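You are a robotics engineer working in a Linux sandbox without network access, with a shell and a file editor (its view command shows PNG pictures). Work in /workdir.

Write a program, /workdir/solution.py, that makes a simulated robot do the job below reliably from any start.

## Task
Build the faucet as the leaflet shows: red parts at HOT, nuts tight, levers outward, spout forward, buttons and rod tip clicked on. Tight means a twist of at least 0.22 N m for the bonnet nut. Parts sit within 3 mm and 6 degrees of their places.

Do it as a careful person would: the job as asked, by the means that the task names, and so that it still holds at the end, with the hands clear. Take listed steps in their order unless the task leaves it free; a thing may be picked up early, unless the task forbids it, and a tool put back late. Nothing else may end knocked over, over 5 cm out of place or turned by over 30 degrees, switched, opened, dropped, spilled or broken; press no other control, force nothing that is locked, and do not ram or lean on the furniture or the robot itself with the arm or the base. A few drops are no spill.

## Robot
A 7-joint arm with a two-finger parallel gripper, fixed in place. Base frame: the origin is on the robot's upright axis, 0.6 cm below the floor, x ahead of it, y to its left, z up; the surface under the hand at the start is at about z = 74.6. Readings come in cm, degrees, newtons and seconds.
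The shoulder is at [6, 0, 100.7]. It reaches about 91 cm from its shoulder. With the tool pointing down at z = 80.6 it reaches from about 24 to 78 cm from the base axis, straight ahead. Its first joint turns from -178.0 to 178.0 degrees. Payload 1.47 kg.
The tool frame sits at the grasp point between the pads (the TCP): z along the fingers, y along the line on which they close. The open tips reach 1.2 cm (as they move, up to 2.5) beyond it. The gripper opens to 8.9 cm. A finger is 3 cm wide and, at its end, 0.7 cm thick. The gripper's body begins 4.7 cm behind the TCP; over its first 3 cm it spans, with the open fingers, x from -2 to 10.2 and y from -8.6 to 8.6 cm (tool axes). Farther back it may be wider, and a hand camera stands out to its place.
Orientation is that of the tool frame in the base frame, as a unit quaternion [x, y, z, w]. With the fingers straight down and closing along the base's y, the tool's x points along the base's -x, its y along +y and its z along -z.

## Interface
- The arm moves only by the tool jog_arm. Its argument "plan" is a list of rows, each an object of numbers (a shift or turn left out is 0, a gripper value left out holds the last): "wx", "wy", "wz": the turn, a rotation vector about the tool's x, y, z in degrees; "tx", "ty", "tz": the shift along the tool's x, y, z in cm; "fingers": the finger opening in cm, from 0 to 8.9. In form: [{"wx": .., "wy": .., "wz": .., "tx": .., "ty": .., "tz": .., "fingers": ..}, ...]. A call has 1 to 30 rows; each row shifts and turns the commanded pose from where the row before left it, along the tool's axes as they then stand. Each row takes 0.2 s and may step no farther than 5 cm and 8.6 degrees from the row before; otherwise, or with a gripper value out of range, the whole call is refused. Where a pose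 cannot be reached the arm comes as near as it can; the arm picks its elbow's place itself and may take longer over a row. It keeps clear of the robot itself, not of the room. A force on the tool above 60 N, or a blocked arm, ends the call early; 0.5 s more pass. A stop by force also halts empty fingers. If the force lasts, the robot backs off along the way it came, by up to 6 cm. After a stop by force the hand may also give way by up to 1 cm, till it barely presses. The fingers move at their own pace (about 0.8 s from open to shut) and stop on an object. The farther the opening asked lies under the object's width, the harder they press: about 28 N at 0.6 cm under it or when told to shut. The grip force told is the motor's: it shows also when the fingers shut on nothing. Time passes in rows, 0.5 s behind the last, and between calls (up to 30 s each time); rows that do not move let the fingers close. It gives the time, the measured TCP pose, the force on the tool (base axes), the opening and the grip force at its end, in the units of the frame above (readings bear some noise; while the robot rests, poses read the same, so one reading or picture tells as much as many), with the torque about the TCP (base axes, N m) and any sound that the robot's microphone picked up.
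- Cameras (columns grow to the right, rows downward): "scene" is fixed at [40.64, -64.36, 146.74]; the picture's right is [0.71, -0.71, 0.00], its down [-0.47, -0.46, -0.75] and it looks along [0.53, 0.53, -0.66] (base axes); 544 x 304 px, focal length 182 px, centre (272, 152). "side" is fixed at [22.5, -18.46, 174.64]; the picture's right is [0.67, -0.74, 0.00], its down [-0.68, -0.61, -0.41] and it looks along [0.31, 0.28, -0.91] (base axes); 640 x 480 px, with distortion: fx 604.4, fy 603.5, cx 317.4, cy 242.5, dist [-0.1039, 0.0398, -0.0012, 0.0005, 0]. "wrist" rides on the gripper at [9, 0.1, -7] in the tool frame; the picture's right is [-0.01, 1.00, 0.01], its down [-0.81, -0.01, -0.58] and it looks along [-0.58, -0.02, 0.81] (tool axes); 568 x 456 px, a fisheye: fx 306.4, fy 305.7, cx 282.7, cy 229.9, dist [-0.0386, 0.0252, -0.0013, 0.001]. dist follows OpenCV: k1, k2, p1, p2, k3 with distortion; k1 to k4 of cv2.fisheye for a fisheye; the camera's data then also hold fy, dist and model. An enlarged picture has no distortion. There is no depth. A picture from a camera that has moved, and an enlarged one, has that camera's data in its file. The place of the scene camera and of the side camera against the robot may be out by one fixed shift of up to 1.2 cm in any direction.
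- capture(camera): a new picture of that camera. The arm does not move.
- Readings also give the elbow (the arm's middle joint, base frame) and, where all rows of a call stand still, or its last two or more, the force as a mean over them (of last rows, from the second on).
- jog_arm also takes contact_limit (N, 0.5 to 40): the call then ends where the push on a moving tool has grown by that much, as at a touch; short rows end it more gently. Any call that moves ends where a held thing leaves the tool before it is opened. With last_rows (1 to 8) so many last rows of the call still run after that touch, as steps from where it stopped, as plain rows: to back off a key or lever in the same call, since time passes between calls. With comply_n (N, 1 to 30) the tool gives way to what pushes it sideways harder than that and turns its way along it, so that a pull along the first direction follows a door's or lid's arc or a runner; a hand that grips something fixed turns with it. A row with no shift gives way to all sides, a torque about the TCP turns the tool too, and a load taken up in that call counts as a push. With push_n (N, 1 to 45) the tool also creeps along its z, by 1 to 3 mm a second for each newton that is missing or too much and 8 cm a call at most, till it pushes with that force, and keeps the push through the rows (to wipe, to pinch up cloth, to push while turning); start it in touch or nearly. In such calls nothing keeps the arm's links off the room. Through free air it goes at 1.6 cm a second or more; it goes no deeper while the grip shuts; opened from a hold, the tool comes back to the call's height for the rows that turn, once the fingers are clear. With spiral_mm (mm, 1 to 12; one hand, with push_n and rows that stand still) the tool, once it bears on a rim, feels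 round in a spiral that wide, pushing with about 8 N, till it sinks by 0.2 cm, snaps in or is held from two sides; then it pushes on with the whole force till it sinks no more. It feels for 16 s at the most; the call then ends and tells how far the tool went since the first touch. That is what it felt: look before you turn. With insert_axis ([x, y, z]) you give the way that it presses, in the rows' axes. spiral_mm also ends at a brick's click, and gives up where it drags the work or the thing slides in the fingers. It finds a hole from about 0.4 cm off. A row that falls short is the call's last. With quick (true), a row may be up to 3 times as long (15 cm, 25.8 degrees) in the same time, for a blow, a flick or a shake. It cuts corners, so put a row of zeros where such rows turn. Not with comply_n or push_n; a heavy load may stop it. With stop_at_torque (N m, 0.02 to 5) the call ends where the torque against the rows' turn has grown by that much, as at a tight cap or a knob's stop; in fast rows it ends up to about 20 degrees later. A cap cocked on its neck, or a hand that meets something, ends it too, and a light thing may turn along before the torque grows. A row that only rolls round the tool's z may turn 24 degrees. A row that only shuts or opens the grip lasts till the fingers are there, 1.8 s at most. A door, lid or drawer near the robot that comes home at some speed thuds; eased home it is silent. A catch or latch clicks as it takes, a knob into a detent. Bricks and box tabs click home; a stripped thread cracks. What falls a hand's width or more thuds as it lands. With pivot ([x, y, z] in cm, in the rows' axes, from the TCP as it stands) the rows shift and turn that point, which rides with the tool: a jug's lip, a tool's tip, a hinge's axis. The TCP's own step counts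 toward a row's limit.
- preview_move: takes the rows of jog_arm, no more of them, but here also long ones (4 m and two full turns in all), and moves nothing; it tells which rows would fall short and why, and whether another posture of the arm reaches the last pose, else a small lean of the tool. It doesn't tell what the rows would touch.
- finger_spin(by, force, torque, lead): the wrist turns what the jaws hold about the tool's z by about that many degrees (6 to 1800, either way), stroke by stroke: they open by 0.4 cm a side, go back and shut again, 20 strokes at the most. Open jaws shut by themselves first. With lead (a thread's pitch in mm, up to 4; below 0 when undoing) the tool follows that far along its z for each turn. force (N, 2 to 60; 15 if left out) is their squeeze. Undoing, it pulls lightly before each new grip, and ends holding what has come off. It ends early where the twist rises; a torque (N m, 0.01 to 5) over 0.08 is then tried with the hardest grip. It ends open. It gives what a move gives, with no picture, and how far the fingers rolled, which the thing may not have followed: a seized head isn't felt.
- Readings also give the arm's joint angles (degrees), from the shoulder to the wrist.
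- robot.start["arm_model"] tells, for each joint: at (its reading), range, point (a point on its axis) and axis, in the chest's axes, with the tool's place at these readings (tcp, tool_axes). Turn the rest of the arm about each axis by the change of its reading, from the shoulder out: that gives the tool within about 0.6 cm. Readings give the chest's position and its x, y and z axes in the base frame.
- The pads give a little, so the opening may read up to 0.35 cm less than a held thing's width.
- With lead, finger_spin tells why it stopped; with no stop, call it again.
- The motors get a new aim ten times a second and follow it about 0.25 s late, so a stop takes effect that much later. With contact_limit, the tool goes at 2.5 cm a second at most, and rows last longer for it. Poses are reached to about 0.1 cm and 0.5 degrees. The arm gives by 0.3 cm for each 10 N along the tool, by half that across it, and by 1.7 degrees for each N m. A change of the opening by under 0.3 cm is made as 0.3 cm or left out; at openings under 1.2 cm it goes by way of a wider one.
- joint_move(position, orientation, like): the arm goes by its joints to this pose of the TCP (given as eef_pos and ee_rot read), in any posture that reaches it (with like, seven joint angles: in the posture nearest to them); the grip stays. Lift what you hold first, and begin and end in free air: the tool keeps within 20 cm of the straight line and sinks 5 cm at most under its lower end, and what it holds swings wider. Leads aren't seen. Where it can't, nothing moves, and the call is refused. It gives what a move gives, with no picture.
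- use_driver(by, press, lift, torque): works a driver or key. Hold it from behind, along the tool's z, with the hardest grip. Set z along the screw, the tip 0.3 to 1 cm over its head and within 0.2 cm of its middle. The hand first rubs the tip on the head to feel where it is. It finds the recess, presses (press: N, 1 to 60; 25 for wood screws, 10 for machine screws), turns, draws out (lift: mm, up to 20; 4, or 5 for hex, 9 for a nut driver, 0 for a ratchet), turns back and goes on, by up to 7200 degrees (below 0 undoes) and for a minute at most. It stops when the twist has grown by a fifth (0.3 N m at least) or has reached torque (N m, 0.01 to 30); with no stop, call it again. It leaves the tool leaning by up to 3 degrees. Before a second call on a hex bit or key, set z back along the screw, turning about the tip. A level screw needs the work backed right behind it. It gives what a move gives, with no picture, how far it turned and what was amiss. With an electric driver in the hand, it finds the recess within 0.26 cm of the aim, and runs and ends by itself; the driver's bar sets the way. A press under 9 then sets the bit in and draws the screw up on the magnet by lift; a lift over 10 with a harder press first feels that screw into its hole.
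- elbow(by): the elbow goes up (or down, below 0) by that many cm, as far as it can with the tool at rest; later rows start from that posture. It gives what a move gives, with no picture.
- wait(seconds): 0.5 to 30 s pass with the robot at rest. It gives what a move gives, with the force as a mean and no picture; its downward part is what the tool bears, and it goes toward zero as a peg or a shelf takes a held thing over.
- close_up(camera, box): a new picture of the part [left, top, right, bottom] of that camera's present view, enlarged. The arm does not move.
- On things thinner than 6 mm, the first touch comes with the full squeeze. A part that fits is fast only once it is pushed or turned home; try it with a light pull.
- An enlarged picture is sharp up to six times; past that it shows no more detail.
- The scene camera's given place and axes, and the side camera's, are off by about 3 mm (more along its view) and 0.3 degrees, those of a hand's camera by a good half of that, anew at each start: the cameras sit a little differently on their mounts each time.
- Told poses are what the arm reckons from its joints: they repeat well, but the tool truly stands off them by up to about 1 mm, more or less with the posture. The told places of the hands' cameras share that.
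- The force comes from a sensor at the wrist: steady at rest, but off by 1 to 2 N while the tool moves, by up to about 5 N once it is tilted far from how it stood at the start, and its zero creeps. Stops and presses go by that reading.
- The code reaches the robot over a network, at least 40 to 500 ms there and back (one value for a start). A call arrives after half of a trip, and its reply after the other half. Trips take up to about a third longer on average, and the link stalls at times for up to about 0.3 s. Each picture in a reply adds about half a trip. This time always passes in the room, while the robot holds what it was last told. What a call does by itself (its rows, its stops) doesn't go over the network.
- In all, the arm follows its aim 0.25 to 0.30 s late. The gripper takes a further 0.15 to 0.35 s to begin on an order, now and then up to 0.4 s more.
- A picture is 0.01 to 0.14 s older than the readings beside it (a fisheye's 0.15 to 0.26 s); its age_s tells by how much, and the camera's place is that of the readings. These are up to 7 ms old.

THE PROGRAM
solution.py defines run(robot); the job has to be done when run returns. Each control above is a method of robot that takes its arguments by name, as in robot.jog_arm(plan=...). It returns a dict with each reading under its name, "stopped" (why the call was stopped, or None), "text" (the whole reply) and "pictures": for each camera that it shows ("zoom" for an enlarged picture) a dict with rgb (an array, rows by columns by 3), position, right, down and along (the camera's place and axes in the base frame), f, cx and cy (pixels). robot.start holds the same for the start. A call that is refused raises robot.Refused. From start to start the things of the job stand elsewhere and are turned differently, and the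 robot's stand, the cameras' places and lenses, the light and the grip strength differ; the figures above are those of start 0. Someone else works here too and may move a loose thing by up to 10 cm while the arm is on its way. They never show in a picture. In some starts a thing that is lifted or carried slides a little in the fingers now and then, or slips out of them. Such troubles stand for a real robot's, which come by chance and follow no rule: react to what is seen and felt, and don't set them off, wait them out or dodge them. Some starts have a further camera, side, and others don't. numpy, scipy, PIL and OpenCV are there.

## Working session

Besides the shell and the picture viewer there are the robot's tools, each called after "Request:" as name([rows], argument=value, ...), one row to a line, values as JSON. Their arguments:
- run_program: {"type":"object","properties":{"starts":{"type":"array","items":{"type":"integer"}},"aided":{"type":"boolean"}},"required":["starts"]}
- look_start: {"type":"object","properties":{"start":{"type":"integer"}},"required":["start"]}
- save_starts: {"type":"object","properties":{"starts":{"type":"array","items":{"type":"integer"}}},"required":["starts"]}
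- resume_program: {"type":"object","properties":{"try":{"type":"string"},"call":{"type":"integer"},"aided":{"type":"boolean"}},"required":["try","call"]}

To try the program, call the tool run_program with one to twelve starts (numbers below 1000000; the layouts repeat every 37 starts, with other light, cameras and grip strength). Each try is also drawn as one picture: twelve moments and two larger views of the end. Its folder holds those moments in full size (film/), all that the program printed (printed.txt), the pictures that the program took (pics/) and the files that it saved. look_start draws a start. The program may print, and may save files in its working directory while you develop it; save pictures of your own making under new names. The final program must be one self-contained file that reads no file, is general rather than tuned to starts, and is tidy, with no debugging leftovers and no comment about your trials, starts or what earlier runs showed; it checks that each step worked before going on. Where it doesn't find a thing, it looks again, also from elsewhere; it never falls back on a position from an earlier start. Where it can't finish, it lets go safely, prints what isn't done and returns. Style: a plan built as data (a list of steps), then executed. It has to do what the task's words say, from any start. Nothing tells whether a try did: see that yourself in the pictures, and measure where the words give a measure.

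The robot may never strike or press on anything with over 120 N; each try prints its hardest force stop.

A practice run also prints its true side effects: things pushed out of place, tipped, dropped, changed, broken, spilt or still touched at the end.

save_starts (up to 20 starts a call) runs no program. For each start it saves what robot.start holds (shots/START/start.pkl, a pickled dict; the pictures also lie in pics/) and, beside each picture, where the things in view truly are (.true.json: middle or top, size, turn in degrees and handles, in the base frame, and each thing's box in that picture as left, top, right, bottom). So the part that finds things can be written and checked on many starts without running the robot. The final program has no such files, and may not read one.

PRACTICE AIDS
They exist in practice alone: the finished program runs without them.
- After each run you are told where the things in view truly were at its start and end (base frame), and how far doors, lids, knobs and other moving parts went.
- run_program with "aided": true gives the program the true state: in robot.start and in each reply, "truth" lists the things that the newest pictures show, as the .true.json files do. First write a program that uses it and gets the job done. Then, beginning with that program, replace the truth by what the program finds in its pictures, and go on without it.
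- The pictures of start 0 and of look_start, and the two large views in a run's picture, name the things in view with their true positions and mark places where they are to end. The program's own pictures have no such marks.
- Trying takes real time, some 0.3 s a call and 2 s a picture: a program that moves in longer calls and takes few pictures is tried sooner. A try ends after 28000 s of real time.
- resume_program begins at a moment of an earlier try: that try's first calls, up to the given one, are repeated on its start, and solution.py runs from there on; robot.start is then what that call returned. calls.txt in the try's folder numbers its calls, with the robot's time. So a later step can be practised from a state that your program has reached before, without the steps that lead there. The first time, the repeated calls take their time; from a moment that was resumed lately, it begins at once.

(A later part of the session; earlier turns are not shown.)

```bash
cd /workdir && cat dev/d_arm.py dev/g_grasp.py
```

```text
# ---------------------------------------------------------------- the arm

class Setback(Exception):
    """Something did not go as planned; the step may be tried again."""


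class Impasse(Exception):
    """The job can't be finished."""


def pointing_down(position, yaw, lean=0.0):
    """A tool pose with x (the camera's side) at this heading and the fingers leaning that way."""
    return shift(position) @ turn(yaw * Z) @ turn(-lean * Y) @ turn(180 * X)


def line_of_poses(start, end, step=3.0, swivel=7.0):
    change = turn_of(inverse(start) @ end)
    way = end[:3, 3] - start[:3, 3]
    count = int(np.ceil(max(length(way) / step, length(change) / swivel, 1e-6)))
    return [shift(way * k / count) @ start @ turn(change * k / count) for k in range(1, count + 1)]


class Linkage:
    """The arm's kinematics, with the elbow kept on top."""

    FREE = [0, 1, 3, 4, 5, 6]
    WRIST, REACH = -24.7 * Z, 71.0

    def __init__(self, start):
        model = start["arm_model"]
        chest = pose(np.transpose(start["chest axes"]), start["chest position"])
        self.at, self.limits = np.array(model["at"]), np.array(model["range"]) + [8, -8]
        self.limits[5, 0], self.limits[6] = 6, self.limits[6] + [10, -10]
        self.points = moved(chest, model["point"])
        self.axes = unit(np.array(model["axis"]) @ chest[:3, :3].T)
        self.tool = chest @ pose(Rotation.from_matrix(np.transpose(model["tool_axes"])).as_matrix(), model["tcp"])
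        self.shoulder = self.points[0]

    def bearing(self, point):
        return heading(point - self.shoulder)

    def range_of(self, point):
        return length((point - self.shoulder)[..., :2])

    def raised(self, tool, rise):
        """The pose lifted by so much, and drawn in as far as the arm's reach demands."""
        wrist = moved(tool, self.WRIST) + rise * Z - self.shoulder
        beyond = length(wrist[:2]) - np.sqrt(max((self.REACH - 0.5) ** 2 - wrist[2] ** 2, 0))
        return shift(rise * Z - np.clip(beyond, 0, rise) * unit(wrist * [1, 1, 0])) @ tool

    def forward(self, angles):
        """The tool's pose and how it changes with each joint (cm and degrees a degree)."""
        chain, points, axes = np.eye(4), [], []
        for point, axis, change in zip(self.points, self.axes, angles - self.at):
            points.append(moved(chain, point))
            axes.append(chain[:3, :3] @ axis)
            joint = turn(axis * change)
            joint[:3, 3] = point - joint[:3, :3] @ point
            chain = chain @ joint
        tool = chain @ self.tool
        return tool, np.hstack([np.radians(np.cross(axes, tool[:3, 3] - points)), axes]).T

    def solve(self, tool):
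        """Joint angles for a tool pose, or None if it is not in easy reach."""
        wrist = moved(tool, self.WRIST)
        if length(wrist - self.shoulder) > self.REACH:
            return None
        bearing = self.bearing(wrist)
        angles = np.array([bearing, 15, 0, 105, 0, 60, 0], float)
        upright = swing(tool[:3, 2], -Z) @ tool
        angles[6] = wrapped(bearing - heading(upright[:3, 0]))
        for _ in range(25):
            here, slopes = self.forward(angles)
            error = np.r_[tool[:3, 3] - here[:3, 3], turn_of(tool @ inverse(here))]
            if length(error) < 0.02:
                angles[6] = wrapped(angles[6])
                within = (angles > self.limits[:, 0]).all() and (angles < self.limits[:, 1]).all()
                return angles if within and angles[3] > 40 else None
            slopes = slopes[:, self.FREE]
            step = np.linalg.solve(slopes.T @ slopes + 1e-4 * np.eye(6), slopes.T @ error)
            angles[self.FREE] += step * min(1, 25 / np.abs(step).max())
        return None


class Arm:
    """The robot's controls, in terms of poses in the base frame."""

    SIGHT, NOTCH, GIVE = 17, 0.3, 0.06

    def __init__(self, robot):
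        self.robot, self.state = robot, robot.start
        self.linkage = Linkage(robot.start)
        self.lens = robot.start["pictures"]["wrist"]
        self.mounts = [inverse(self.tool) @ camera_pose(self.lens)]
        self.mount_error = np.eye(4)
        self.aim = self.tool
        self.clicks = 0

    @property
    def tool(self):
        return pose(Rotation.from_quat(self.state["ee_rot"]).as_matrix(), self.state["eef_pos"])

    @property
    def joints(self):
        return np.array(self.state["joint angles"], float)

    @property
    def opening(self):
        return self.state["grip_width"]

    @property
    def force(self):
        return np.array(self.state.get("mean force", self.state["force"]), float)

    @property
    def mount(self):
        """The camera's told pose in the tool frame, as a mean over the rounded readings."""
        mounts = np.array(self.mounts)
        return pose(Rotation.from_matrix(mounts[:, :3, :3]).mean().as_matrix(), mounts[:, :3, 3].mean(0))

    def call(self, control, aim=None, **arguments):
        """Calls a control that is to leave the tool commanded to the aim. Gives the reply."""
        try:
            reply = getattr(self.robot, control)(**arguments)
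        except self.robot.Refused as refusal:
            raise Setback(f"{control} was refused: {refusal}") from refusal
        self.state = reply
        self.clicks += any(sound in str(reply.get("heard")) for sound in ("snap", "click"))
        self.aim = self.tool if aim is None or reply["stopped"] else aim
        if "left the tool" in str(reply["stopped"]):
            raise Setback("the part slipped out of the fingers")
        return reply

    def slide(self, goal, step=3.0, opening=None, settle=0, **options):
        """Moves the tool along a straight line. Gives the reason for an early stop, or None."""
        poses = [self.aim, *line_of_poses(self.aim, goal, step), *[goal] * settle]
        changes = [inverse(before) @ after for before, after in zip(poses, poses[1:])]
        rows = [dict(zip(("tx", "ty", "tz", "wx", "wy", "wz"), np.r_[c[:3, 3], turn_of(c)].tolist())) for c in changes]
        if opening is not None:
            rows[0]["fingers"] = float(np.clip(opening, 0, WIDEST))
        for first in range(0, len(rows), 30):
            plan = rows[first:first + 30]
            stopped = self.call("jog_arm", poses[first + len(plan)], plan=plan, **options)["stopped"]
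            if stopped:
                return stopped
        return None

    def move(self, goal, **options):
        """A slide that nothing should stop."""
        stopped = self.slide(goal, **options)
        if stopped:
            raise Setback(f"the arm was stopped ({stopped})")

    def feel(self, goal, limit=5.0, **options):
        """A slow slide that ends at a touch."""
        return self.slide(goal, 0.5, contact_limit=limit, **options)

    def trim(self, goal):
        """Takes out the small error that the joints leave at a goal."""
        for _ in range(3):
            error = goal[:3, 3] - self.tool[:3, 3]
            if length(error) > 0.06:
                self.move(shift(np.clip(0.8 * error, -0.2, 0.2)) @ self.aim)

    def sink(self, goal, limit, idle):
        """Lowers the tool in small steps to the goal, or till it pushes with the limit or a click is heard.

        It gives way to forces from the side; idle is the force that is read in free air.
        """
        clicks = self.clicks
        for _ in range(int((self.tool[2, 3] - goal[2, 3]) / self.NOTCH + limit / 3) + 2):
            error, force = goal[:3, 3] - self.tool[:3, 3], self.force - idle
            if error[2] > -0.06 or force[2] > limit:
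                break
            if self.clicks > clicks:
                limit = 0
            aside = 0.6 * (error + self.GIVE * force)
            self.move(shift([*aside[:2], max(error[2], -self.NOTCH)]) @ self.aim)

    def relax(self, idle):
        """Yields to the force on the tool till next to none is left."""
        for _ in range(8):
            force, bend = self.force - idle, self.tool[:3, 3] - self.aim[:3, 3]
            if length(force) > 2.0:
                way = 0.6 * bend if length(bend) > 0.3 else self.GIVE * force * [0.4, 0.4, 0.7]
                self.move(shift(way) @ self.aim, step=0.6)

    def grip(self, opening):
        self.call("jog_arm", self.aim, plan=[{"fingers": float(np.clip(opening, 0, WIDEST))}])

    def rest(self):
        """Stands still for a moment. Gives the force on the tool."""
        self.call("jog_arm", self.aim, plan=[{}, {}])
        return self.force

    def travel(self, goal, lack, opening=None):
        """Goes up, across by the joints, and down; lack(tool) tells by how much a pose is too low."""
        linkage, extra = self.linkage, 0.0
        for _ in range(6):
            start, end = (linkage.raised(tool, lack(tool) + extra) for tool in (self.aim, goal))
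            first, last = linkage.solve(start), linkage.solve(end)
            if last is None:
                raise Setback("the arm can't get there")
            way = np.linspace(self.joints if first is None else first, last, 16)
            worst = max(lack(linkage.forward(angles)[0]) for angles in way)
            if worst < 1.0 or first is None:
                break
            extra += worst
        self.move(start, opening=opening)
        legs = int(np.abs((last - self.joints) * [1, 2, 1, 2, 1, 1, 0.4]).max() / 45) + 1
        for angles in np.linspace(self.joints, last, legs + 1)[1:]:
            self.swing_to(angles)
        if length(goal[:3, 3] - end[:3, 3]) > 0.5 and self.feel(goal, 7.0):
            raise Setback("the hand met something on its way down")

    def swing_to(self, angles):
        tool = self.linkage.forward(angles)[0]
        try:
            stopped = self.call("joint_move", tool, position=tool[:3, 3].tolist(), like=angles.tolist(),
                                orientation=Rotation.from_matrix(tool[:3, :3]).as_quat().tolist())["stopped"]
        except Setback:
            stopped = self.slide(tool)
        if stopped:
            raise Setback(f"the arm was stopped ({stopped})")

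    def viewpoint(self, spot, distance, swivel=0.0, slants=(0, -10, 10, -20, 20, 30, -30, 40)):
        """A pose in reach from which the camera looks down on the spot, as little aslant as it can."""
        target = moved(self.mount, [0, 0, 0]) + distance * moved(turn(-self.SIGHT * Y), Z)
        for yaw in self.linkage.bearing(spot) + swivel * np.array([1, 0.5, 0]):
            for slant in slants:
                tool = pointing_down(spot, yaw, self.SIGHT + slant) @ shift(-target)
                if self.linkage.range_of(tool[:3, 3]) > 25 and self.linkage.solve(tool) is not None:
                    return tool
        raise Setback("the camera can't be brought there")

    def fisheye(self, points):
        """The pixels of points in the wrist camera's own picture."""
        p = moved(inverse(self.tool @ self.mount @ self.mount_error), points)
        angle = np.arctan2(length(p[:, :2]), p[:, 2])
        bent = angle * np.polyval([*self.lens["dist"][::-1], 1], angle ** 2)
        return unit(p[:, :2]) * bent[:, None] * [self.lens["f"], self.lens["fy"]] + [self.lens["cx"], self.lens["cy"]]

    def look(self, points, margin):
        """An enlarged picture of the points, with a margin round them, once the arm is at rest."""
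        self.rest()
        around = np.reshape(points, (-1, 1, 3)) + margin * unit(lattice(*[(-1, 0, 1)] * 3))
        uv = self.fisheye(around.reshape(-1, 3))
        size = np.array(self.lens["rgb"].shape[1::-1])
        low = np.clip(uv.min(0), 0, size - 40)
        return self.enlarge([*low, *np.clip(uv.max(0), low + 40, size)])

    def enlarge(self, box):
        picture = self.robot.close_up(camera="wrist", box=[float(edge) for edge in box])["pictures"]["zoom"]
        self.mounts.append(inverse(self.tool) @ camera_pose(picture))
        return View(picture, self.mount_error, camera_pose(picture) @ inverse(self.mount), self.opening)


# ---------------------------------------------------------------- choosing a grasp

Stance = namedtuple("Stance", "cost frame opening blockers")
Move = namedtuple("Move", "cost grasp start goal")
NO_STANCE = Stance(np.inf, None, 0.0, [])


class Surroundings:
    """What the hand and a thing that it holds may run into. Loose parts can be cleared away, unless kept."""

    TOUCH, ROOMY, BLOCKER = 0.1, 0.7, 12.0

    def __init__(self, linkage, bench, thing, kept=()):
        self.linkage, self.level, self.body = linkage, bench.level, thing.kind.body
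        self.things = [other for other in bench.fixed + bench.loose if other is not thing]
        self.movable = np.array([t in bench.loose and t not in kept and bool(t.kind.grasps) for t in self.things])
        clouds = [self.shaft(other) for other in self.things]
        self.points = np.vstack(clouds)
        self.owners = np.repeat(np.arange(len(clouds)), [len(cloud) for cloud in clouds])
        self._stances = {}

    def shaft(self, thing):
        """Points on a thing and under its overhangs."""
        skin = thing.skin
        if thing.kind.body not in (SPOUT, HANDLE):
            return skin
        under = np.vstack([skin[k::7] - k * Z for k in range(1, 9)])
        return np.vstack([skin, under[under[:, 2] > self.level]])

    def above(self, frame):
        """Which of the movable things overhang the thing in this pose."""
        middle = moved(frame, self.body.middle)
        near = self.movable[self.owners] & (self.points[:, 2] > middle[2])
        apart, _ = cKDTree(moved(frame, self.body.skin)[:, :2]).query(self.points[near, :2], distance_upper_bound=0.18)
        return np.bincount(self.owners[near][np.isfinite(apart)], minlength=len(self.things)) > 3

    def stance(self, frame, grasp):
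        """What it costs to have the hand in this grasp on the thing in this pose."""
        tool = frame @ grasp.frame
        heights = moved(tool, box_corners(hand_boxes(grasp.width)))[:, 2] - self.level
        headroom = heights[8 * FINGER_BOXES:].min()
        if heights.min() < min(0.19, grasp.width / 8) or headroom < 1.2:
            return NO_STANCE
        points = moved(inverse(tool), self.points)
        x, y, z = points.T
        near = (z < 3.3) & (np.abs(y) < 10) & (np.abs(x) < np.where(z < -1, 14, 2.3))
        points, owners, own = points[near], self.owners[near], moved(inverse(grasp.frame), self.body.skin[::3])
        best = NO_STANCE
        for play in (0.25, 0.5, 0.8):
            opening = grasp.width + 2 * play
            gaps = np.full(len(self.things), self.ROOMY)
            np.minimum.at(gaps, owners, hand_gaps(points, opening, grasp.width))
            cleared = self.movable & (gaps < self.TOUCH)
            if gaps[~cleared].min() < self.TOUCH:
                break
            least = min(gaps[~cleared].min(), hand_gaps(own, opening, opening).min())
            cost = 4 * ramp(least, self.ROOMY, self.TOUCH) ** 2 + self.BLOCKER * cleared.sum() + 0.8 - play
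            if least >= self.TOUCH and cost < best.cost:
                best = Stance(cost, frame, opening, [self.things[k] for k in np.flatnonzero(cleared)])
        angles = None if best is NO_STANCE else self.linkage.solve(shift(3 * Z) @ tool)
        if angles is None:
            return NO_STANCE
        return best._replace(cost=best.cost + (angles[6] / 200) ** 2 + 6 * abs(tool[2, 1]) + 5 * ramp(headroom, 4, 1.2))

    def best_stance(self, frames, grasp):
        key = np.array([*frames, grasp.frame]).tobytes()
        if key not in self._stances:
            self._stances[key] = min((self.stance(frame, grasp) for frame in frames), key=lambda stance: stance.cost)
        return self._stances[key]

    def best_move(self, grasps, starts, goals):
        """The cheapest way to take the thing from one of the starts to one of the goals, or None."""
        best = Move(np.inf, None, None, None)
        for grasp in grasps:
            if grasp.cost + 1.5 > best.cost:
                break
            start = self.best_stance(starts, grasp)
            if grasp.cost + start.cost < best.cost:
                goal = self.best_stance(goals, grasp)
                if grasp.cost + goal.cost + start.cost < best.cost:
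                    best = Move(grasp.cost + goal.cost + start.cost, grasp, start, goal)
        return best if best.grasp else None

    def blockers(self, move):
        """The things that have to be cleared away for a move."""
        overhanging = np.flatnonzero(self.above(move.start.frame) | self.above(move.goal.frame))
        return [self.things[k] for k in overhanging] + move.start.blockers + move.goal.blockers
```

```bash
cd /workdir && cat dev/f_bench.py dev/b_model.py
```

```text
# ---------------------------------------------------------------- the kinds of things

# frame: the tool's pose in the thing's frame; firm: whether it is good enough to fit the thing.
Grasp = namedtuple("Grasp", "frame width cost firm")


def both_ways(*values):
    return [sign * value for value in values for sign in (1, -1)]


def pinches(centre, depth, width, spins=(0,), leans=(0, *both_ways(15, 30, 45)), offsets=(0, *both_ways(0.6, 1.1)),
            cost=0.0, at=np.eye(4), firm=True):
    """Grasps that close across a thing's z axis, with the fingertips so deep past a centre."""
    return [Grasp(at @ pointing_down(centre, spin, lean) @ shift([offset, 0, depth - fingertip(width)]), width,
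                  cost + abs(abs(lean) - abs(leans[0])) / 20 + 2 * offset ** 2, firm)
            for spin in spins for lean in leans for offset in offsets]


def side_pinches(centre, depth, width, spins=(0,), firm=True):
    """Grasps for a thing that has fallen over."""
    leans = (*both_ways(90, 75, 60, 45, 105, 120, 135, 150), 180)
    return pinches(centre, depth, width, spins, leans, (0, *both_ways(0.6, 1.2)), 5.0, firm=firm)


class Kind:
    """A sort of thing: its shape, its telling colours and the least score that finds it.

    ups are the directions of its frame that point up as it is laid out, and falls those that may
    do so once it has fallen over. A lathed thing is the same all round its z axis.
    """

    def __init__(self, name, body, marks=(), least=0.0, grasps=(), count=1, lathed=True, ups=(Z,), falls=()):
        self.name, self.body, self.marks, self.least = name, body, marks, least
        self.grasps = sorted(filter(self.shuts_on, grasps), key=lambda grasp: grasp.cost)
        self.firm_grasps = [grasp for grasp in self.grasps if grasp.firm]
        self.count, self.lathed, self.ups, self.sides = count, lathed, unit(ups), unit([*ups, *falls])

    def shuts_on(self, grasp):
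        """Whether no wider part of the thing keeps the fingers from the grasp."""
        opening = grasp.width + 0.2
        return hand_gaps(moved(inverse(grasp.frame), self.body.skin[::3]), opening, opening).min() > 0

    def rests(self, up):
        """Its poses on a level surface with this side up, all round, with its middle over the origin."""
        tilt = turn(180 * X) if up[2] < -0.99 else swing(up, Z)
        skin = moved(tilt, self.body.skin)
        anchor = skin[length((skin - skin.mean(0))[:, :2]).argmin()]
        count = 1 if self.lathed and abs(up[2]) > 0.99 else int(np.clip(8 * self.body.radius, 16, 60))
        return [turn(360 * k / count * Z) @ shift([-anchor[0], -anchor[1], -skin[:, 2].min()]) @ tilt
                for k in range(count)]

    def alike(self, frame):
        """The poses in which it lies just as in this one."""
        return [frame @ turn(spin * Z) for spin in (range(0, 360, 15) if self.lathed else [0])]


def hoop(radius, z):
    return circle(6) * radius + z * Z


PLATE_GRASPS = [grasp for y in (0, *both_ways(2.5, 5, 6.3)) for grasp in
                pinches([0.71, y, 1.0], 0.6, 5.8, (90, -90), (0, 10, -10), [0], abs(y) / 2)]
HANDLE_GRASPS = (pinches(3.0 * Z, 0.9, 4.3, (0, 180), offsets=[0])
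                 + pinches(3.0 * Z, 0.9, 4.3, both_ways(35, 145), offsets=[0], cost=0.5)
                 + pinches([3.6, 0, 5.2], 0.7, 1.2, (0, 180), offsets=[0], cost=7, firm=False)
                 + side_pinches(2.6 * Z, 0.9, 4.3, both_ways(102, 78)))
SPOUT_GRASPS = (pinches(6.8 * Z, 0.65, 1.9, (90, -90), both_ways(52, 44, 60, 68), both_ways(0.8))
                + pinches(5.9 * Z, 0.65, 1.9, (90, -90), both_ways(90, 75, 105, 120, 135), (0, *both_ways(0.8)))
                + pinches([-4, 0, 11.16], 0.9, 1.9, (0, 180), [0], [0], firm=False))
for station in (25, 55, 85, 115, 145):
    on_bend = {"at": shift([-4, 0, 7.16]) @ turn(-station * Y), "firm": False}
    SPOUT_GRASPS += pinches(3.8 * X, 0.65, 2.3, (90, -90), both_ways(90), [0], 1 + station / 100, **on_bend)
    SPOUT_GRASPS += pinches(3.95 * X, 0.5, 2.0, (90, -90), both_ways(62, 118, 48, 132), both_ways(1.0), 3, **on_bend)
CARTRIDGE_GRASPS = (pinches(2.6 * Z, 0.45, 1.46) + side_pinches(2.5 * Z, 0.55, 1.46) + side_pinches(2.4 * Z, 0.3, 1.46)
                    + pinches(1.8 * Z, 0.7, 2.3, cost=0.5, firm=False) + side_pinches(1.8 * Z, 0.5, 2.3, firm=False))
BUTTON_GRASPS = pinches(1.05 * Z, 0.3, 1.9) + side_pinches(1.15 * Z, 0.6, 1.9) + side_pinches(1.05 * Z, 0.3, 1.9)

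KINDS = {kind.name: kind for kind in [
    Kind("block", BLOCK, [("warm", lattice(ticks(9, 4.5), (-2.2, 2.2), [1.2]))], 0.27, lathed=False),
    Kind("cover plate", PLATE, [], 0.3, PLATE_GRASPS, lathed=False),
    Kind("handle", HANDLE, [], 0.26, HANDLE_GRASPS, 2, lathed=False, falls=[(-0.21, 1, 0), (-0.21, -1, 0), -Z]),
    Kind("spout", SPOUT, [], 0.2, SPOUT_GRASPS, lathed=False, ups=[(0.035, 1, -0.06), (0.035, -1, -0.06)]),
    Kind("nut", NUT, [("brass", hoop(1.25, 1.5))], 0.25,
         pinches(0.9 * Z, 0.5, 3.36) + side_pinches(0.8 * Z, 0.5, 3.36), 2, falls=[X, -Z]),
    Kind("ring", RING, [("pale", hoop(1.4, 0.85))], 0.22,
         pinches(0.5 * Z, 0.3, 3.32) + side_pinches(0.45 * Z, 0.5, 3.32), falls=[X]),
    *[Kind(f"{colour} cartridge", CARTRIDGE, [(colour, hoop(0.8, 1.9)), ("brass", hoop(0.1, 4.7))], 0.16,
           CARTRIDGE_GRASPS, falls=[X + 0.27 * Z, X - 0.27 * Z]) for colour in ("red", "blue")],
    *[Kind(f"{colour} button", BUTTON, [(colour, hoop(0.45, 1.3))], 0.25, BUTTON_GRASPS, falls=[X, -Z])
      for colour in ("red", "blue")],
    Kind("seat", SEAT, [("dark", hoop(0.35, 1.1))], 0.3,
         pinches(1.05 * Z, 0.3, 1.5) + side_pinches(1.05 * Z, 0.5, 1.5), 2, falls=[X]),
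    Kind("rod tip", ROD_TIP, [("steel", hoop(0.25, 1.7))], 0.22,
         pinches(0.9 * Z, 0.5, 1.6) + side_pinches(0.8 * Z, 0.5, 1.6) + side_pinches(0.4 * Z, 0.25, 1.6),
         falls=[X, -Z]),
    Kind("rod", ROD, [], 0.22, pinches(6.4 * Z, 0.7, 0.6) + side_pinches(6.4 * Z, 0.21, 0.6), falls=[X]),
]}
# Large things are looked for first; the kinds of one group may be taken for each other.
RIVALS = [list(KINDS.values())[a:b] for a, b in ((0, 1), (1, 2), (2, 3), (3, 4), (4, 10), (10, 13))]


class Thing:
    def __init__(self, kind, frame):
        self.kind, self.frame, self.score = kind, frame, 0.0

    @property
    def skin(self):
        return moved(self.frame, self.kind.body.skin)

    @property
    def middle(self):
        return moved(self.frame, self.kind.body.middle)

    @property
    def side(self):
        """Which of its kind's sides is up."""
        x, y, z = self.frame[2, :3]
        return np.argmax(self.kind.sides @ ([np.hypot(x, y), 0, z] if self.kind.lathed else [x, y, z]))

    @property
    def play(self):
        """Whether it may lie a little tilted, and whether its turn about the upright shows."""
        body, lying = self.kind.body, abs(self.frame[2, 2]) < 0.9
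        return body is PLATE or lying and body.radius > 2.3, lying or not self.kind.lathed

    def matches(self, other):
        """Whether the other one is this thing, lying as it does."""
        return (self.kind is other.kind and length(self.middle - other.middle) < 0.7
                and self.frame[:3, 2] @ other.frame[:3, 2] > 0.9)

    def cover(self, views):
        """Keeps other things from being found in or behind this one."""
        points = self.skin[self.kind.body.skin[:, 2] > 1.3] if self.kind.body is BLOCK else self.skin
        for view in views:
            view.cover(points, max(0.25, self.kind.body.gap))

    def settle(self, views):
        """Moves the pose of this resting thing to where it best fits the views."""
        body, frame, middle = self.kind.body, self.frame, self.middle
        views = facing(views, middle)
        tilt, swivel = np.multiply(self.play, [4.0, 15 / body.radius])
        shifts = lattice(ticks(0.45, 0.15), ticks(0.45, 0.15), ticks(0.1 * tilt, 0.4))
        for step in [swivel * Z] + ([tilt * X, tilt * Y, swivel * Z] if tilt else []):
            frames = [nudged(frame, np.r_[0, 0, 0, k * step], middle) for k in ticks(2 * step.any(), 1)]
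            frame = best_fit(views, body, frames, shifts, 0.15)
        spread = [0.3, 0.3, 0.03 + 0.1 * tilt, tilt, tilt, swivel]
        self.frame, _ = refine(views, body, frame, spread, 0.15 + 0.03 * tilt)
        return self

    def rate(self, views):
        """Scores how well its edges and colours fit the views."""
        views, here = facing(views, self.middle), np.zeros((1, 3))
        self.score = (scan(views, self.kind.body, self.frame, here, 0.1)
                      * colour_match(views, self.kind.marks, self.frame, here) ** 0.5)[0]
        return self.score


def facing(views, point, most=4):
    """The views that show a point best."""
    showing = [view for view in views if view.frames(point, -view.scale(point))]
    return sorted(showing, key=lambda view: np.abs(view.pixels(point) / view.size - 0.5).max())[:most]


# ---------------------------------------------------------------- the table

class Bench:
    """What is known of the table and of the things on it."""

    CELL, HALF = 0.4, 76.0

    def __init__(self, faucet):
        self.faucet, self.level = faucet, faucet[2, 3] - DECK
        steps = ticks(self.HALF, self.CELL)
        self.cells = (lattice(steps, steps, [-DECK]) + faucet[:3, 3]).reshape(len(steps), -1, 3)
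        self.posts = Thing(Kind("posts", POSTS, lathed=False), faucet)
        self.fixed, self.loose = [Thing(Kind("stone", STONE), faucet), self.posts], []
        self.table = None
        self.last_seen = {}     # for each kind, where a thing of it went missing
        self.upset = set()      # the kinds of which a thing may have fallen over
        self.doubted = []       # the things that the fingers did not find where they seemed to be

    def index(self, points):
        steps = np.rint((points[..., :2] - self.cells[0, 0, :2]) / self.CELL).astype(int).clip(0, len(self.cells) - 1)
        return steps[..., 0], steps[..., 1]

    def depth_in(self, region):
        """How far each cell lies inside a region."""
        return self.CELL * cv2.distanceTransform(np.uint8(region), cv2.DIST_L2, 5)

    def around(self, point, radius):
        return length((self.cells - point)[..., :2]) < radius

    def largest(self, region, neck):
        """The largest piece of a region, without what is narrower than the neck."""
        _, labels = cv2.connectedComponents(np.uint8(self.depth_in(region) > neck / 2))
        return self.depth_in(labels != 1 + np.bincount(labels.ravel(), minlength=2)[1:].argmax()) <= neck / 2

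    def heights(self):
        """For each cell, how high over the table the things there stand."""
        points = np.vstack([thing.skin for thing in self.fixed + self.loose])
        grid = np.zeros(self.cells.shape[:2], np.float32)
        np.maximum.at(grid, self.index(points), points[:, 2] - self.level)
        return grid

    def all_of(self, kind):
        return [thing for thing in self.loose if thing.kind is kind]

    def missing(self, kind):
        return sum(thing.kind is kind for thing in self.fixed + self.loose) < kind.count

    def chart(self, views):
        """Finds the free part of the table top, and the leaflet, by the table's colour."""
        near = moved(self.faucet, circle(60) * 17 - DECK * Z)
        colour = np.median(np.vstack([v.sample(v.chroma, near)[v.shows(near)] for v in views]), 0)
        alike = 0.035 + 0.25 * length(colour)
        bare = np.any([v.sample(length(v.chroma - colour) < alike, self.cells) for v in views], 0)
        bare = self.largest(cv2.medianBlur(np.uint8(bare), 5), 5)
        seen = np.any([v.frames(self.cells) for v in views], 0)
        hull = cv2.convexHull(cv2.findNonZero(np.uint8(bare)))
        self.table = cv2.fillConvexPoly(np.zeros(bare.shape, np.uint8), hull, 1) > 0
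        local = moved(inverse(self.faucet), self.cells)
        sheet = self.largest(self.table & seen & ~bare & (local[..., 0] > 14), 11)
        if sheet.sum() * self.CELL ** 2 > 150:
            self.add_leaflet(local[(self.depth_in(~sheet) < 4) & ~bare & (self.depth_in(~bare) < 0.7)])

    def add_leaflet(self, border):
        """Stands the leaflet on the straight front edge among these points of the faucet's frame."""
        def edge_at(yaw):
            points = moved(turn(-yaw * Z), border)
            beside = np.abs(points[:, :1] - points[:, 0]) < 0.45
            return points[beside[beside.sum(1).argmax()]]

        yaw = max(ticks(30, 0.5), key=lambda angle: len(edge_at(angle)))
        low, high = edge_at(yaw).min(0), edge_at(yaw).max(0)
        frame = self.faucet @ turn(yaw * Z) @ shift([low[0], (low[1] + high[1]) / 2, -DECK])
        self.fixed.append(Thing(Kind("leaflet", leaflet_body(high[1] - low[1])), frame))
        behind, aside, _ = np.moveaxis(moved(inverse(frame), self.cells), -1, 0)
        self.table &= (behind < 0) | (np.abs(aside) - (high[1] - low[1]) / 2 > 0.4 * behind)

    def grounded(self, points):
        """The points, set down on the table, the block, the deck or the cover plate."""
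        points = np.column_stack([points[:, :2], np.full(len(points), self.level)])
        for thing in self.fixed + self.loose:
            if thing.kind.body in (STONE, BLOCK, PLATE):
                slab, frame = thing.kind.body.solids[0]
                points[slab.contains(moved(inverse(thing.frame @ frame), points + 0.5 * Z)), 2] += slab.height
        return points

    def busy(self, views, region):
        """The cells of a region over which, at some height, the views agree in showing edges."""
        layers = self.cells[region] + np.array([0.8, 2.4, 4.0, 5.5])[:, None, None] * Z
        shown, edgy = 0, 0
        for view in views:
            seen = view.uncovered(layers)
            near = view.sample(view.from_edges, layers) * view.depth(layers) < 1.1 * view.f
            shown, edgy = shown + seen, edgy + (seen & near)
        grid = np.zeros(region.shape, bool)
        grid[region] = ((edgy > 0) & (edgy >= 0.75 * shown)).any(0)
        return grid

    def guesses(self, views, kind, up, busy, region):
        """The likeliest poses in a region of a kind with one side up."""
        body, scored = kind.body, []
        stride = 2 if body.radius > 4 else 1
        spots = self.grounded(self.cells[::stride, ::stride][(busy & region)[::stride, ::stride]])
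        for rest in kind.rests(up):
            footprint = moved(rest, body.skin[::len(body.skin) // 24])
            shifts = spots[busy[self.index(spots[:, None] + footprint)].mean(1) > 0.85]
            patches = np.round(shifts[:, :2] / 8) @ [1, 1000]
            for patch in np.unique(patches):
                group = shifts[patches == patch]
                centre = group.mean(0)
                frame, near = shift(centre) @ rest, facing(views, centre)
                scores = (scan(near, body, frame, group - centre, 0.55 * stride * self.CELL)
                          * colour_match(near, kind.marks, frame, group - centre) ** 0.5)
                scored += [(scores[k], shift(group[k]) @ rest)
                           for k in np.flatnonzero(scores > max(0.17, 0.6 * scores.max()))]
        kept = []
        for _, frame in sorted(scored, key=lambda guess: -guess[0]):
            if len(kept) < kind.count + 2 and all(body.apart(frame, other) > 1.5 for other in kept):
                kept.append(frame)
        return kept

    def accept(self, views, things):
        """Takes those of these rival things as found that fit the views best, and well enough."""
        things = [thing for thing in things if sum(map(thing.matches, self.doubted)) < 2]
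        while True:
            things = [t for t in things if self.missing(t.kind) and t.rate(views) > t.kind.least]
            if not things:
                return
            things.sort(key=lambda thing: thing.score)
            self.loose.append(things.pop())
            self.loose[-1].cover(views)

    def update(self, views, region):
        """Checks the known things of a region against new views, and looks there for the missing ones."""
        due = [t for t in self.loose if region[self.index(t.middle)]
               and max(view.shows(t.skin[::9]).mean() for view in views) > 0.7]
        self.loose = [thing for thing in self.loose if thing not in due]
        for thing in self.fixed + self.loose:
            thing.cover(views)
        for rivals in RIVALS:
            self.accept(views, [t.settle(views) for t in due if t.kind in rivals and t.kind not in self.upset])
        inner, busy = region & (self.depth_in(self.table) > 0.8), self.table & (self.depth_in(~region) < 11)
        for rivals in RIVALS:
            wanted = [kind for kind in rivals if self.missing(kind)]
            if wanted:
                busy = self.busy(views, busy)
                found = [Thing(kind, frame) for kind in wanted for up in (kind.sides if kind in self.upset else kind.ups)
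                         for frame in self.guesses(views, kind, up, busy, inner)]
                self.accept(views, [t.settle(views) for t in found + due if t.kind in wanted and t not in self.loose])
        self.last_seen.update({thing.kind: thing.middle for thing in due if thing not in self.loose})


# ---------------------------------------------------------------- the hand

WIDEST = 8.9
FINGER_BOXES, SEEN_BOXES = 8, 9


def fingertip(opening):
    """How far the fingertips reach beyond the TCP; they swing on links 5.5 cm long."""
    return np.sqrt(5.5 ** 2 - (opening / 2 - 0.9) ** 2) - 3.0


@lru_cache(256)
def hand_boxes(opening):
    """Boxes (low and high corner, tool frame) that hold the hand; the camera sees the first ones."""
    y, z = opening / 2, fingertip(opening)
    finger = [[[-1.45, y, z - 3.7], [1.45, y + 0.2, z - 0.2]],
              [[-1.5, y + 0.2, z - 3.9], [1.5, y + 0.7, z - 0.1]],
              [[-0.8, y + 0.7, z - 4.2], [0.8, y + 1.35, z - 0.8]],
              [[-1.5, y + 0.1, z - 5.2], [1.5, y + 2.0, z - 3.9]]]
    link = [[-1.5, 0, z - 8.5], [1.5, y + 4.3, z - 5.2]]
    housing = [[-2.3, -5.0, -8.0], [2.3, 5.0, -4.7]]
    rest = [[[-3.9, -5.3, -16.0], [3.9, 5.3, -8.0]],
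            [[-6.0, -2.0, -12.5], [-3.5, 2.0, -7.6]],
            [[3.0, -1.8, -13.0], [11.8, 1.8, -6.0]],
            [[-5.5, -5.5, -30.0], [5.5, 5.5, -16.0]]]

    def mirrored(box):
        return np.sort(np.multiply(box, [1, -1, 1]), 0)

    return np.array([*finger, *map(mirrored, finger), housing, link, mirrored(link), *rest])


def hand_gaps(points, opening, shut_to):
    """How far points of the tool frame lie from the hand as it comes in along its axis and then shuts.

    Gaps to the hand's body count less than those to the fingers, as its shape is less well known.
    """
    corners = np.concatenate([hand_boxes(opening), hand_boxes(shut_to)], 1)
    low, high = corners.min(1) - 6 * Z, corners.max(1)
    squares = sum(np.maximum(np.abs(p - middle[:, None]) - half[:, None], 0) ** 2
                  for p, middle, half in zip(points.T, (high + low).T / 2, (high - low).T / 2))
    return np.sqrt(np.minimum(squares[:FINGER_BOXES].min(0), squares[FINGER_BOXES:].min(0) / 6))


def box_corners(boxes):
    return np.where(lattice(*[(0, 1)] * 3), boxes[:, 1:], boxes[:, :1]).reshape(-1, 3)


def finger_body(opening):
    """The two finger plates with their pads, in the tool frame."""
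    solids = []
    for side in (0, 180):
        face = turn(side * Z) @ shift([0, opening / 2, fingertip(opening)]) @ turn(-90 * X)
        solids += [(Slab((3.06, 4.0, 0.5), 0.24), face @ shift([0, 2.04, 0.22])),
                   (Slab((2.98, 3.72, 0.22), 0.33), face @ shift([0, 2.0, 0]))]
    return Body(*solids, gap=0.1)


# ---------------------------------------------------------------- the shapes of the job
# A part's frame has its origin under its axis, with z up as it is fitted. The faucet's frame has
# its origin on the deck under the spout post, with x to the back.

SPAN, GUIDE, LABEL, DECK = 5.1, 2.6, -3.8, 3.0

VALVE_POST = Lathe([(0, 0), (1.3, 0), (1.3, 4.1), (1.2, 4.2), (0.88, 4.2), (0.78, 4.1), (0.78, 1.2), (0, 1.2)], [6])
SPOUT_POST = Lathe([(0, 0), (1.1, 0), (1.1, 3.78), (1.1, 3.96), (1.1, 5.0), (0.9, 5.2), (0, 5.2)])
ROD_GUIDE = Lathe([(0, 0), (0.59, 0), (0.59, 1.68), (0.42, 1.68), (0.32, 1.58), (0.32, 0.2), (0, 0.2)], [5])
POSTS = Body((VALVE_POST, shift(SPAN * Y)), (VALVE_POST, shift(-SPAN * Y)), SPOUT_POST, (ROD_GUIDE, shift(GUIDE * X)))
STONE = Body((Slab((11.0, 21.0, DECK)), shift([0.4, 0, -DECK])),
             *[(Slab((13.4, 3.0, 1.3)), shift([0.35, y, -DECK])) for y in (-7.7, 7.7)], gap=0.35)

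BLOCK_BASE = Slab((20.0, 6.0, 1.2))
CUP = Lathe([(0.72, 1.2), (1.39, 1.2), (1.39, 2.65), (0.72, 2.65)])
BLOCK = Body(BLOCK_BASE, (CUP, shift(-7.5 * X)), (CUP, shift(-2.5 * X)),
             (Lathe([(0.33, 1.2), (0.95, 1.2), (0.95, 2.65), (0.33, 2.65)]), shift(2.5 * X)),
             (Lathe([(0, 1.2), (1.12, 1.2), (1.12, 3.7), (0, 3.7)]), shift(7.5 * X)), gap=0.3)

PLATE = Body((Slab((5.8, 15.6, 1.8), 1.26, [(-0.71, SPAN, 1.34), (-0.71, -SPAN, 1.34), (-0.71, 0, 1.135),
                                            (GUIDE - 0.71, 0, 0.63)]), shift(0.71 * X)), gap=0.25)
SEAT = Body(Lathe([(0, 0), (0.65, 0), (0.75, 0.1), (0.75, 1.3), (0.65, 1.4), (0, 1.4)]), gap=0.1)
CARTRIDGE = Body(Lathe([(0, 0), (0.63, 0), (0.75, 0.12), (0.75, 1.6), (1.15, 1.6), (1.15, 1.94), (1.09, 2.0),
                        (0.72, 2.0), (0.72, 2.94), (0.66, 3.0), (0.39, 3.0), (0.39, 4.7), (0.3, 4.8), (0, 4.8)]),
                 gap=0.12)
NUT = Body(Lathe([(1.42, 0), (1.68, 0), (1.68, 1.5), (1.59, 1.6), (0.82, 1.6), (0.77, 1.55), (0.77, 1.3),
                  (1.34, 1.3), (1.34, 0.1)], [2, 7]))
ROD = Body(Lathe([(0, 0), (0.22, 0), (0.3, 0.08), (0.3, 7.12), (0.22, 7.2), (0, 7.2)]), gap=0.1)
ROD_TIP = Body(Lathe([(0.42, 0), (0.8, 0), (0.8, 1.02), (0.8, 1.5), (0.5, 1.8), (0, 1.8), (0, 1.0), (0.32, 1.0),
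                      (0.32, 0.1)], [7]), gap=0.1)
RING = Body(Lathe([(1.23, 0), (1.66, 0), (1.66, 0.9), (1.23, 0.9), (1.13, 0.8), (1.13, 0.1)]))
BUTTON = Body(Lathe([(0, 0), (0.5, 0), (0.6, 0.1), (0.6, 0.7), (0.95, 0.7), (0.95, 1.4), (0.75, 1.6), (0, 1.6)]),
              gap=0.1)
HUB = Lathe([(1.8, 0), (2.15, 0), (2.15, 3.65), (1.85, 4.7), (1.3, 5.63), (1.2, 5.63), (1.2, 6.2), (1.1, 6.3),
             (0.72, 6.3), (0.62, 6.2), (0.62, 5.6), (0, 5.6), (0, 3.6), (1.8, 3.6)], [3, 10, 13])
HANDLE = Body(HUB, (Slab((6.2, 1.2, 0.76), 0.25), shift(4.83 * Z) @ turn(-6 * Y) @ shift([4.1, 0, -0.38])), gap=0.2)
BEND = np.radians(np.linspace(0, 168.7, 43))
SPOUT_LINE = np.vstack([spaced([0, 0, 4.0], [0, 0, 7.02], 0.28),
                        np.column_stack([4 * np.cos(BEND) - 4, 0 * BEND, 7.16 + 4 * np.sin(BEND)])])
SPOUT = Body(Lathe([(1.44, 0), (1.59, 0), (1.59, 2.9), (0.95, 4.02), (0, 4.02), (0, 2.6), (1.13, 2.6), (1.13, 0.3)],
                   [6, 7]),
             Tube(SPOUT_LINE, 0.945),
             (Lathe([(0, -0.19), (1.03, -0.19), (1.03, 1.18), (0, 1.18)]), shift(SPOUT_LINE[-1]) @ turn(-168.7 * Y)),
             gap=0.2)


def leaflet_body(width):
    """The leaflet on its stand, which leans back from its front edge."""
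    return Body((Slab((0.75 * width, width, 0.2)), turn(-66 * Y) @ shift([0.375 * width, 0, -0.2])), gap=1.0)
```

```bash
cd /workdir && cat dev/x2.py dev/x3.py dev/x5.py; cat ev.sh res.py
```

```text
import pickle,time
np.set_printoptions(precision=2,suppress=True,linewidth=170)
LOG=[]; TAG=['']
_enl=Arm.enlarge
def _enlarge(self,box):
    v=_enl(self,box)
    LOG.append((TAG[0],dict(rgb=cv2.imencode('.jpg',v.rgb,[1,97])[1],position=v.told[:3,3],right=v.told[:3,0],down=v.told[:3,1],along=v.told[:3,2],f=v.f,cx=v.centre[0]+.5,cy=v.centre[1]+.5),v.tool[:3,3],v.tool[:3,:3],v.opening,None)); return v
Arm.enlarge=_enlarge
def trace(what,*a):
    out=what
    if what=='sighted': th,fr,sh,hid=a; out+=f' {th.kind.name} d{fr[:3,3]-th.frame[:3,3]} {sh:.2f} {"HID" if hid else ""}'
    if what=='hold': h,k,s,sl,ss=a; out+=f' kept{k[:3,3]-h[:3,3]}{turn_of(k@inverse(h)).round(1)} {s:.2f} slid{sl[:3,3]-h[:3,3]}{turn_of(sl@inverse(h)).round(1)} {ss:.2f}'
    if what=='take': th,m,b=a; out+=f' {th.kind.name} sc{th.score:.2f} s{th.side} @{moved(inverse(ST["F"]),th.middle).round(1)} cost {m.grasp.cost:.1f}+{m.start.cost:.1f}+{m.goal.cost:.1f} lean{angle_between(m.grasp.frame[:3,2],-Z):.0f} to{moved(inverse(ST["F"]),m.goal.frame[:3,3]).round()} {[x.kind.name for x in b]}'
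    if what=='host': th,fr,sh=a; out+=f' {th.kind.name} d{fr[:3,3]-th.frame[:3,3]} {sh:.2f}'
    if what in('sunk','spiral'): f,l,idle=a; out+=f' left {l:.2f} at{(inverse(ST["F"])@f.arm.tool@f.in_hand)[:3,3]} F{(f.arm.force-idle).round(0)}'
    if what=='inspect': f,st,th,sh,c=a; e=inverse(f.place_of(st))@th.frame; out+=f' d{e[:3,3]}{turn_of(e).round(1)} {sh:.2f} col{c:.2f}'
    if what=='spin': f,r=a; out+=f' {r.get("fingers rolled")} {r["stopped"]} z{f.height_of(f.arm.tool):.2f} '+str({k:v for k,v in r.items() if k not in STD})
    if what=='twist': out+=f' {a[0]:.2f}'
    if what=='pressed': f,idle=a; out+=f' tip z{f.height_of(f.arm.tool)-fingertip(0):.2f} F{(f.arm.force-idle).round(0)} clicks{f.arm.clicks}'
    if what=='note': out=' '.join(map(str,a))
    open('trace.txt','a').write(f'[{len(LOG)}|{NC[0]}] {out}\n')
STD={'stopped','text','time_s','eef_pos','ee_rot','force','torque','grip_width','grasp_force','joint angles','elbow',"joints allow a turn about the tool's z of",'chest position','chest axes','pictures','truth','mean force','fingers rolled','strokes'}
NEG=True; ST={}; NC=[0]
_call=Arm.call
def _c(self,control,aim=None,**k):
    NC[0]+=1; r=_call(self,control,aim,**k)
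    if r['stopped'] or r.get('heard'): trace('note','  !',control,(r['stopped'] or '')[:110],r.get('heard',''),np.array(r['force']),'w',r['grip_width'])
    return r
Arm.call=_c
_e2=Arm.enlarge
def _e(self,box): NC[0]+=1; return _e2(self,box)
Arm.enlarge=_e
import builtins
def print(*a): 'TEST' in a[0] or builtins.print(*a); trace('note','PRINT',*a)
RESUME=None; LAST=99; DROP=0
def snapshot(f):
    b=f.bench; a=f.arm
    return dict(t=a.state['time_s'],leaf=[(t.frame,t.kind.body.solids[0][0].core[1]*2) for t in b.fixed if t.kind.name=='leaflet'],fitted={k:(t.kind.name,t.frame.copy()) for k,t in f.fitted.items()},loose=[(t.kind.name,t.frame.copy()) for t in b.loose],table=np.packbits(b.table),mount=a.mount,aim=a.aim.copy(),upset=[k.name for k in b.upset])
_pick=Handler.pick; DROPPED=set()
def _p(self,thing,move):
    _pick(self,thing,move); a=self.arm
    rng=np.random.default_rng(int(a.state['time_s']*10))
    if TAG[0] not in DROPPED:
        DROPPED.add(TAG[0])
        if rng.random()<DROP:
            a.move(a.linkage.raised(a.aim,7)); d=unit((self.bench.faucet[:3,3]+8*self.bench.faucet[:3,0]-a.tool[:3,3])*[1,1,0])
            try: a.slide(shift(8*d)@a.aim,step=rng.uniform(2.5,4.5),opening=a.opening+2,settle=3)
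            except Setback: pass
            a.move(a.linkage.raised(a.aim,3)); a.grip(0); raise Setback('TEST DROP')
Handler.pick=_p
def run(robot):
  t0=time.time(); first=1
  try:
    if RESUME:
        R,first=RESUME; ST.update(R); S=R['snaps'][first]
        class Stub: start=R['start']
        arm=Arm(Stub); arm.robot=robot; arm.state=robot.start if 'eef_pos' in robot.start else robot.wait(seconds=.5); arm.aim=S['aim']; arm.mounts=[S['mount']]*50; arm.mount_error=R['fix']
        f=Fitter(arm); f.hot=R['hot']; b=f.bench=Bench(R['F']); n=len(b.cells); b.table=np.unpackbits(S['table'])[:n*n].reshape(n,n)>0; b.upset={KINDS[k] for k in S['upset']}
        f.fitted={t:Thing(KINDS[k],fr) for t,(k,fr) in S['fitted'].items()}; f.finished=set(f.fitted)
        b.fixed+=[Thing(Kind('leaflet',leaflet_body(w)),fr) for fr,w in S['leaf']]+list(f.fitted.values()); b.loose=[Thing(KINDS[k],fr) for k,fr in S['loose']]
    else:
        ST['start']={**robot.start,'pictures':{'wrist':{**robot.start['pictures']['wrist'],'rgb':np.zeros((456,568,1),'uint8')}}}; ST['snaps']={}
        arm=Arm(robot); f=Fitter(arm); TAG[0]='survey'; f.look_over(); F=f.bench.faucet; ST.update(F=F,hot=f.hot,fix=arm.mount_error)
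        trace('note','faucet',F[:3,3],heading(F[:3,0]),f.hot,' '.join(f'{t.kind.name[:7]} {t.score:.2f}' for t in f.bench.loose))
    for k,st in list(enumerate(PLAN))[first:LAST]:
        part=st.arguments[0]; TAG[0]=st.title; arm.rest(); trace('note','=====',k,part.title if k<16 else 'final',arm.state['time_s'],round(time.time()-t0),round(time.process_time())); ST['snaps'][k]=snapshot(f)
        if NEG and k<16: f.inspect(part)
        f.fit(part)
    arm.rest(); ST['snaps'][k+1]=snapshot(f); f.stand_clear(); print('done')
  except (Setback,Impasse) as e: print('FAILED',e); f.stand_clear()
  finally: pickle.dump(LOG,open('log.pkl','wb')); pickle.dump(ST,open('info.pkl','wb'))
DROP=0.55
#!/bin/bash
# events only
for r in "$@"; do echo "## $r"; python3 /workdir/tv.py $r | grep -E "take|PRINT|search|reseat|straighten|thud|left the|spiral|limit" | sed -E 's/; the commanded.*(one|o|ro) / /; s/\|[0-9]+\]/]/; s/ \[\]$//; s/ cost//; s/PRINT [^:]*:/P/' | cut -c1-120 | awk '{k=$0; sub(/^\[[0-9]+\] /,"",k); if(k!=p) print; p=k}'; done
# usage: res.py RUN STEP [extra python] -> writes dev/x4.py, builds, prints the call number
import sys,pickle,zlib,base64,os
run,k=sys.argv[1],int(sys.argv[2]); R=pickle.load(open(f'/workdir/runs/{run}/info.pkl','rb')); R['snaps']={k:R['snaps'][k]}
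open('/workdir/dev/x4.py','w').write(f"import zlib,base64\nRESUME=(pickle.loads(zlib.decompress(base64.b64decode({base64.b64encode(zlib.compress(pickle.dumps(R)))!r}))),{k})\n"+'\n'.join(sys.argv[3:])+'\n')
t=R['snaps'][k]['t']; L=[l.split() for l in open(f'/workdir/runs/{run}/calls.txt') if l[0].isdigit()]
print(min(L,key=lambda l:abs(float(l[1])-t)),t); os.system('cd /workdir && ./build.sh dev/x2.py dev/x3.py dev/x4.py')
```

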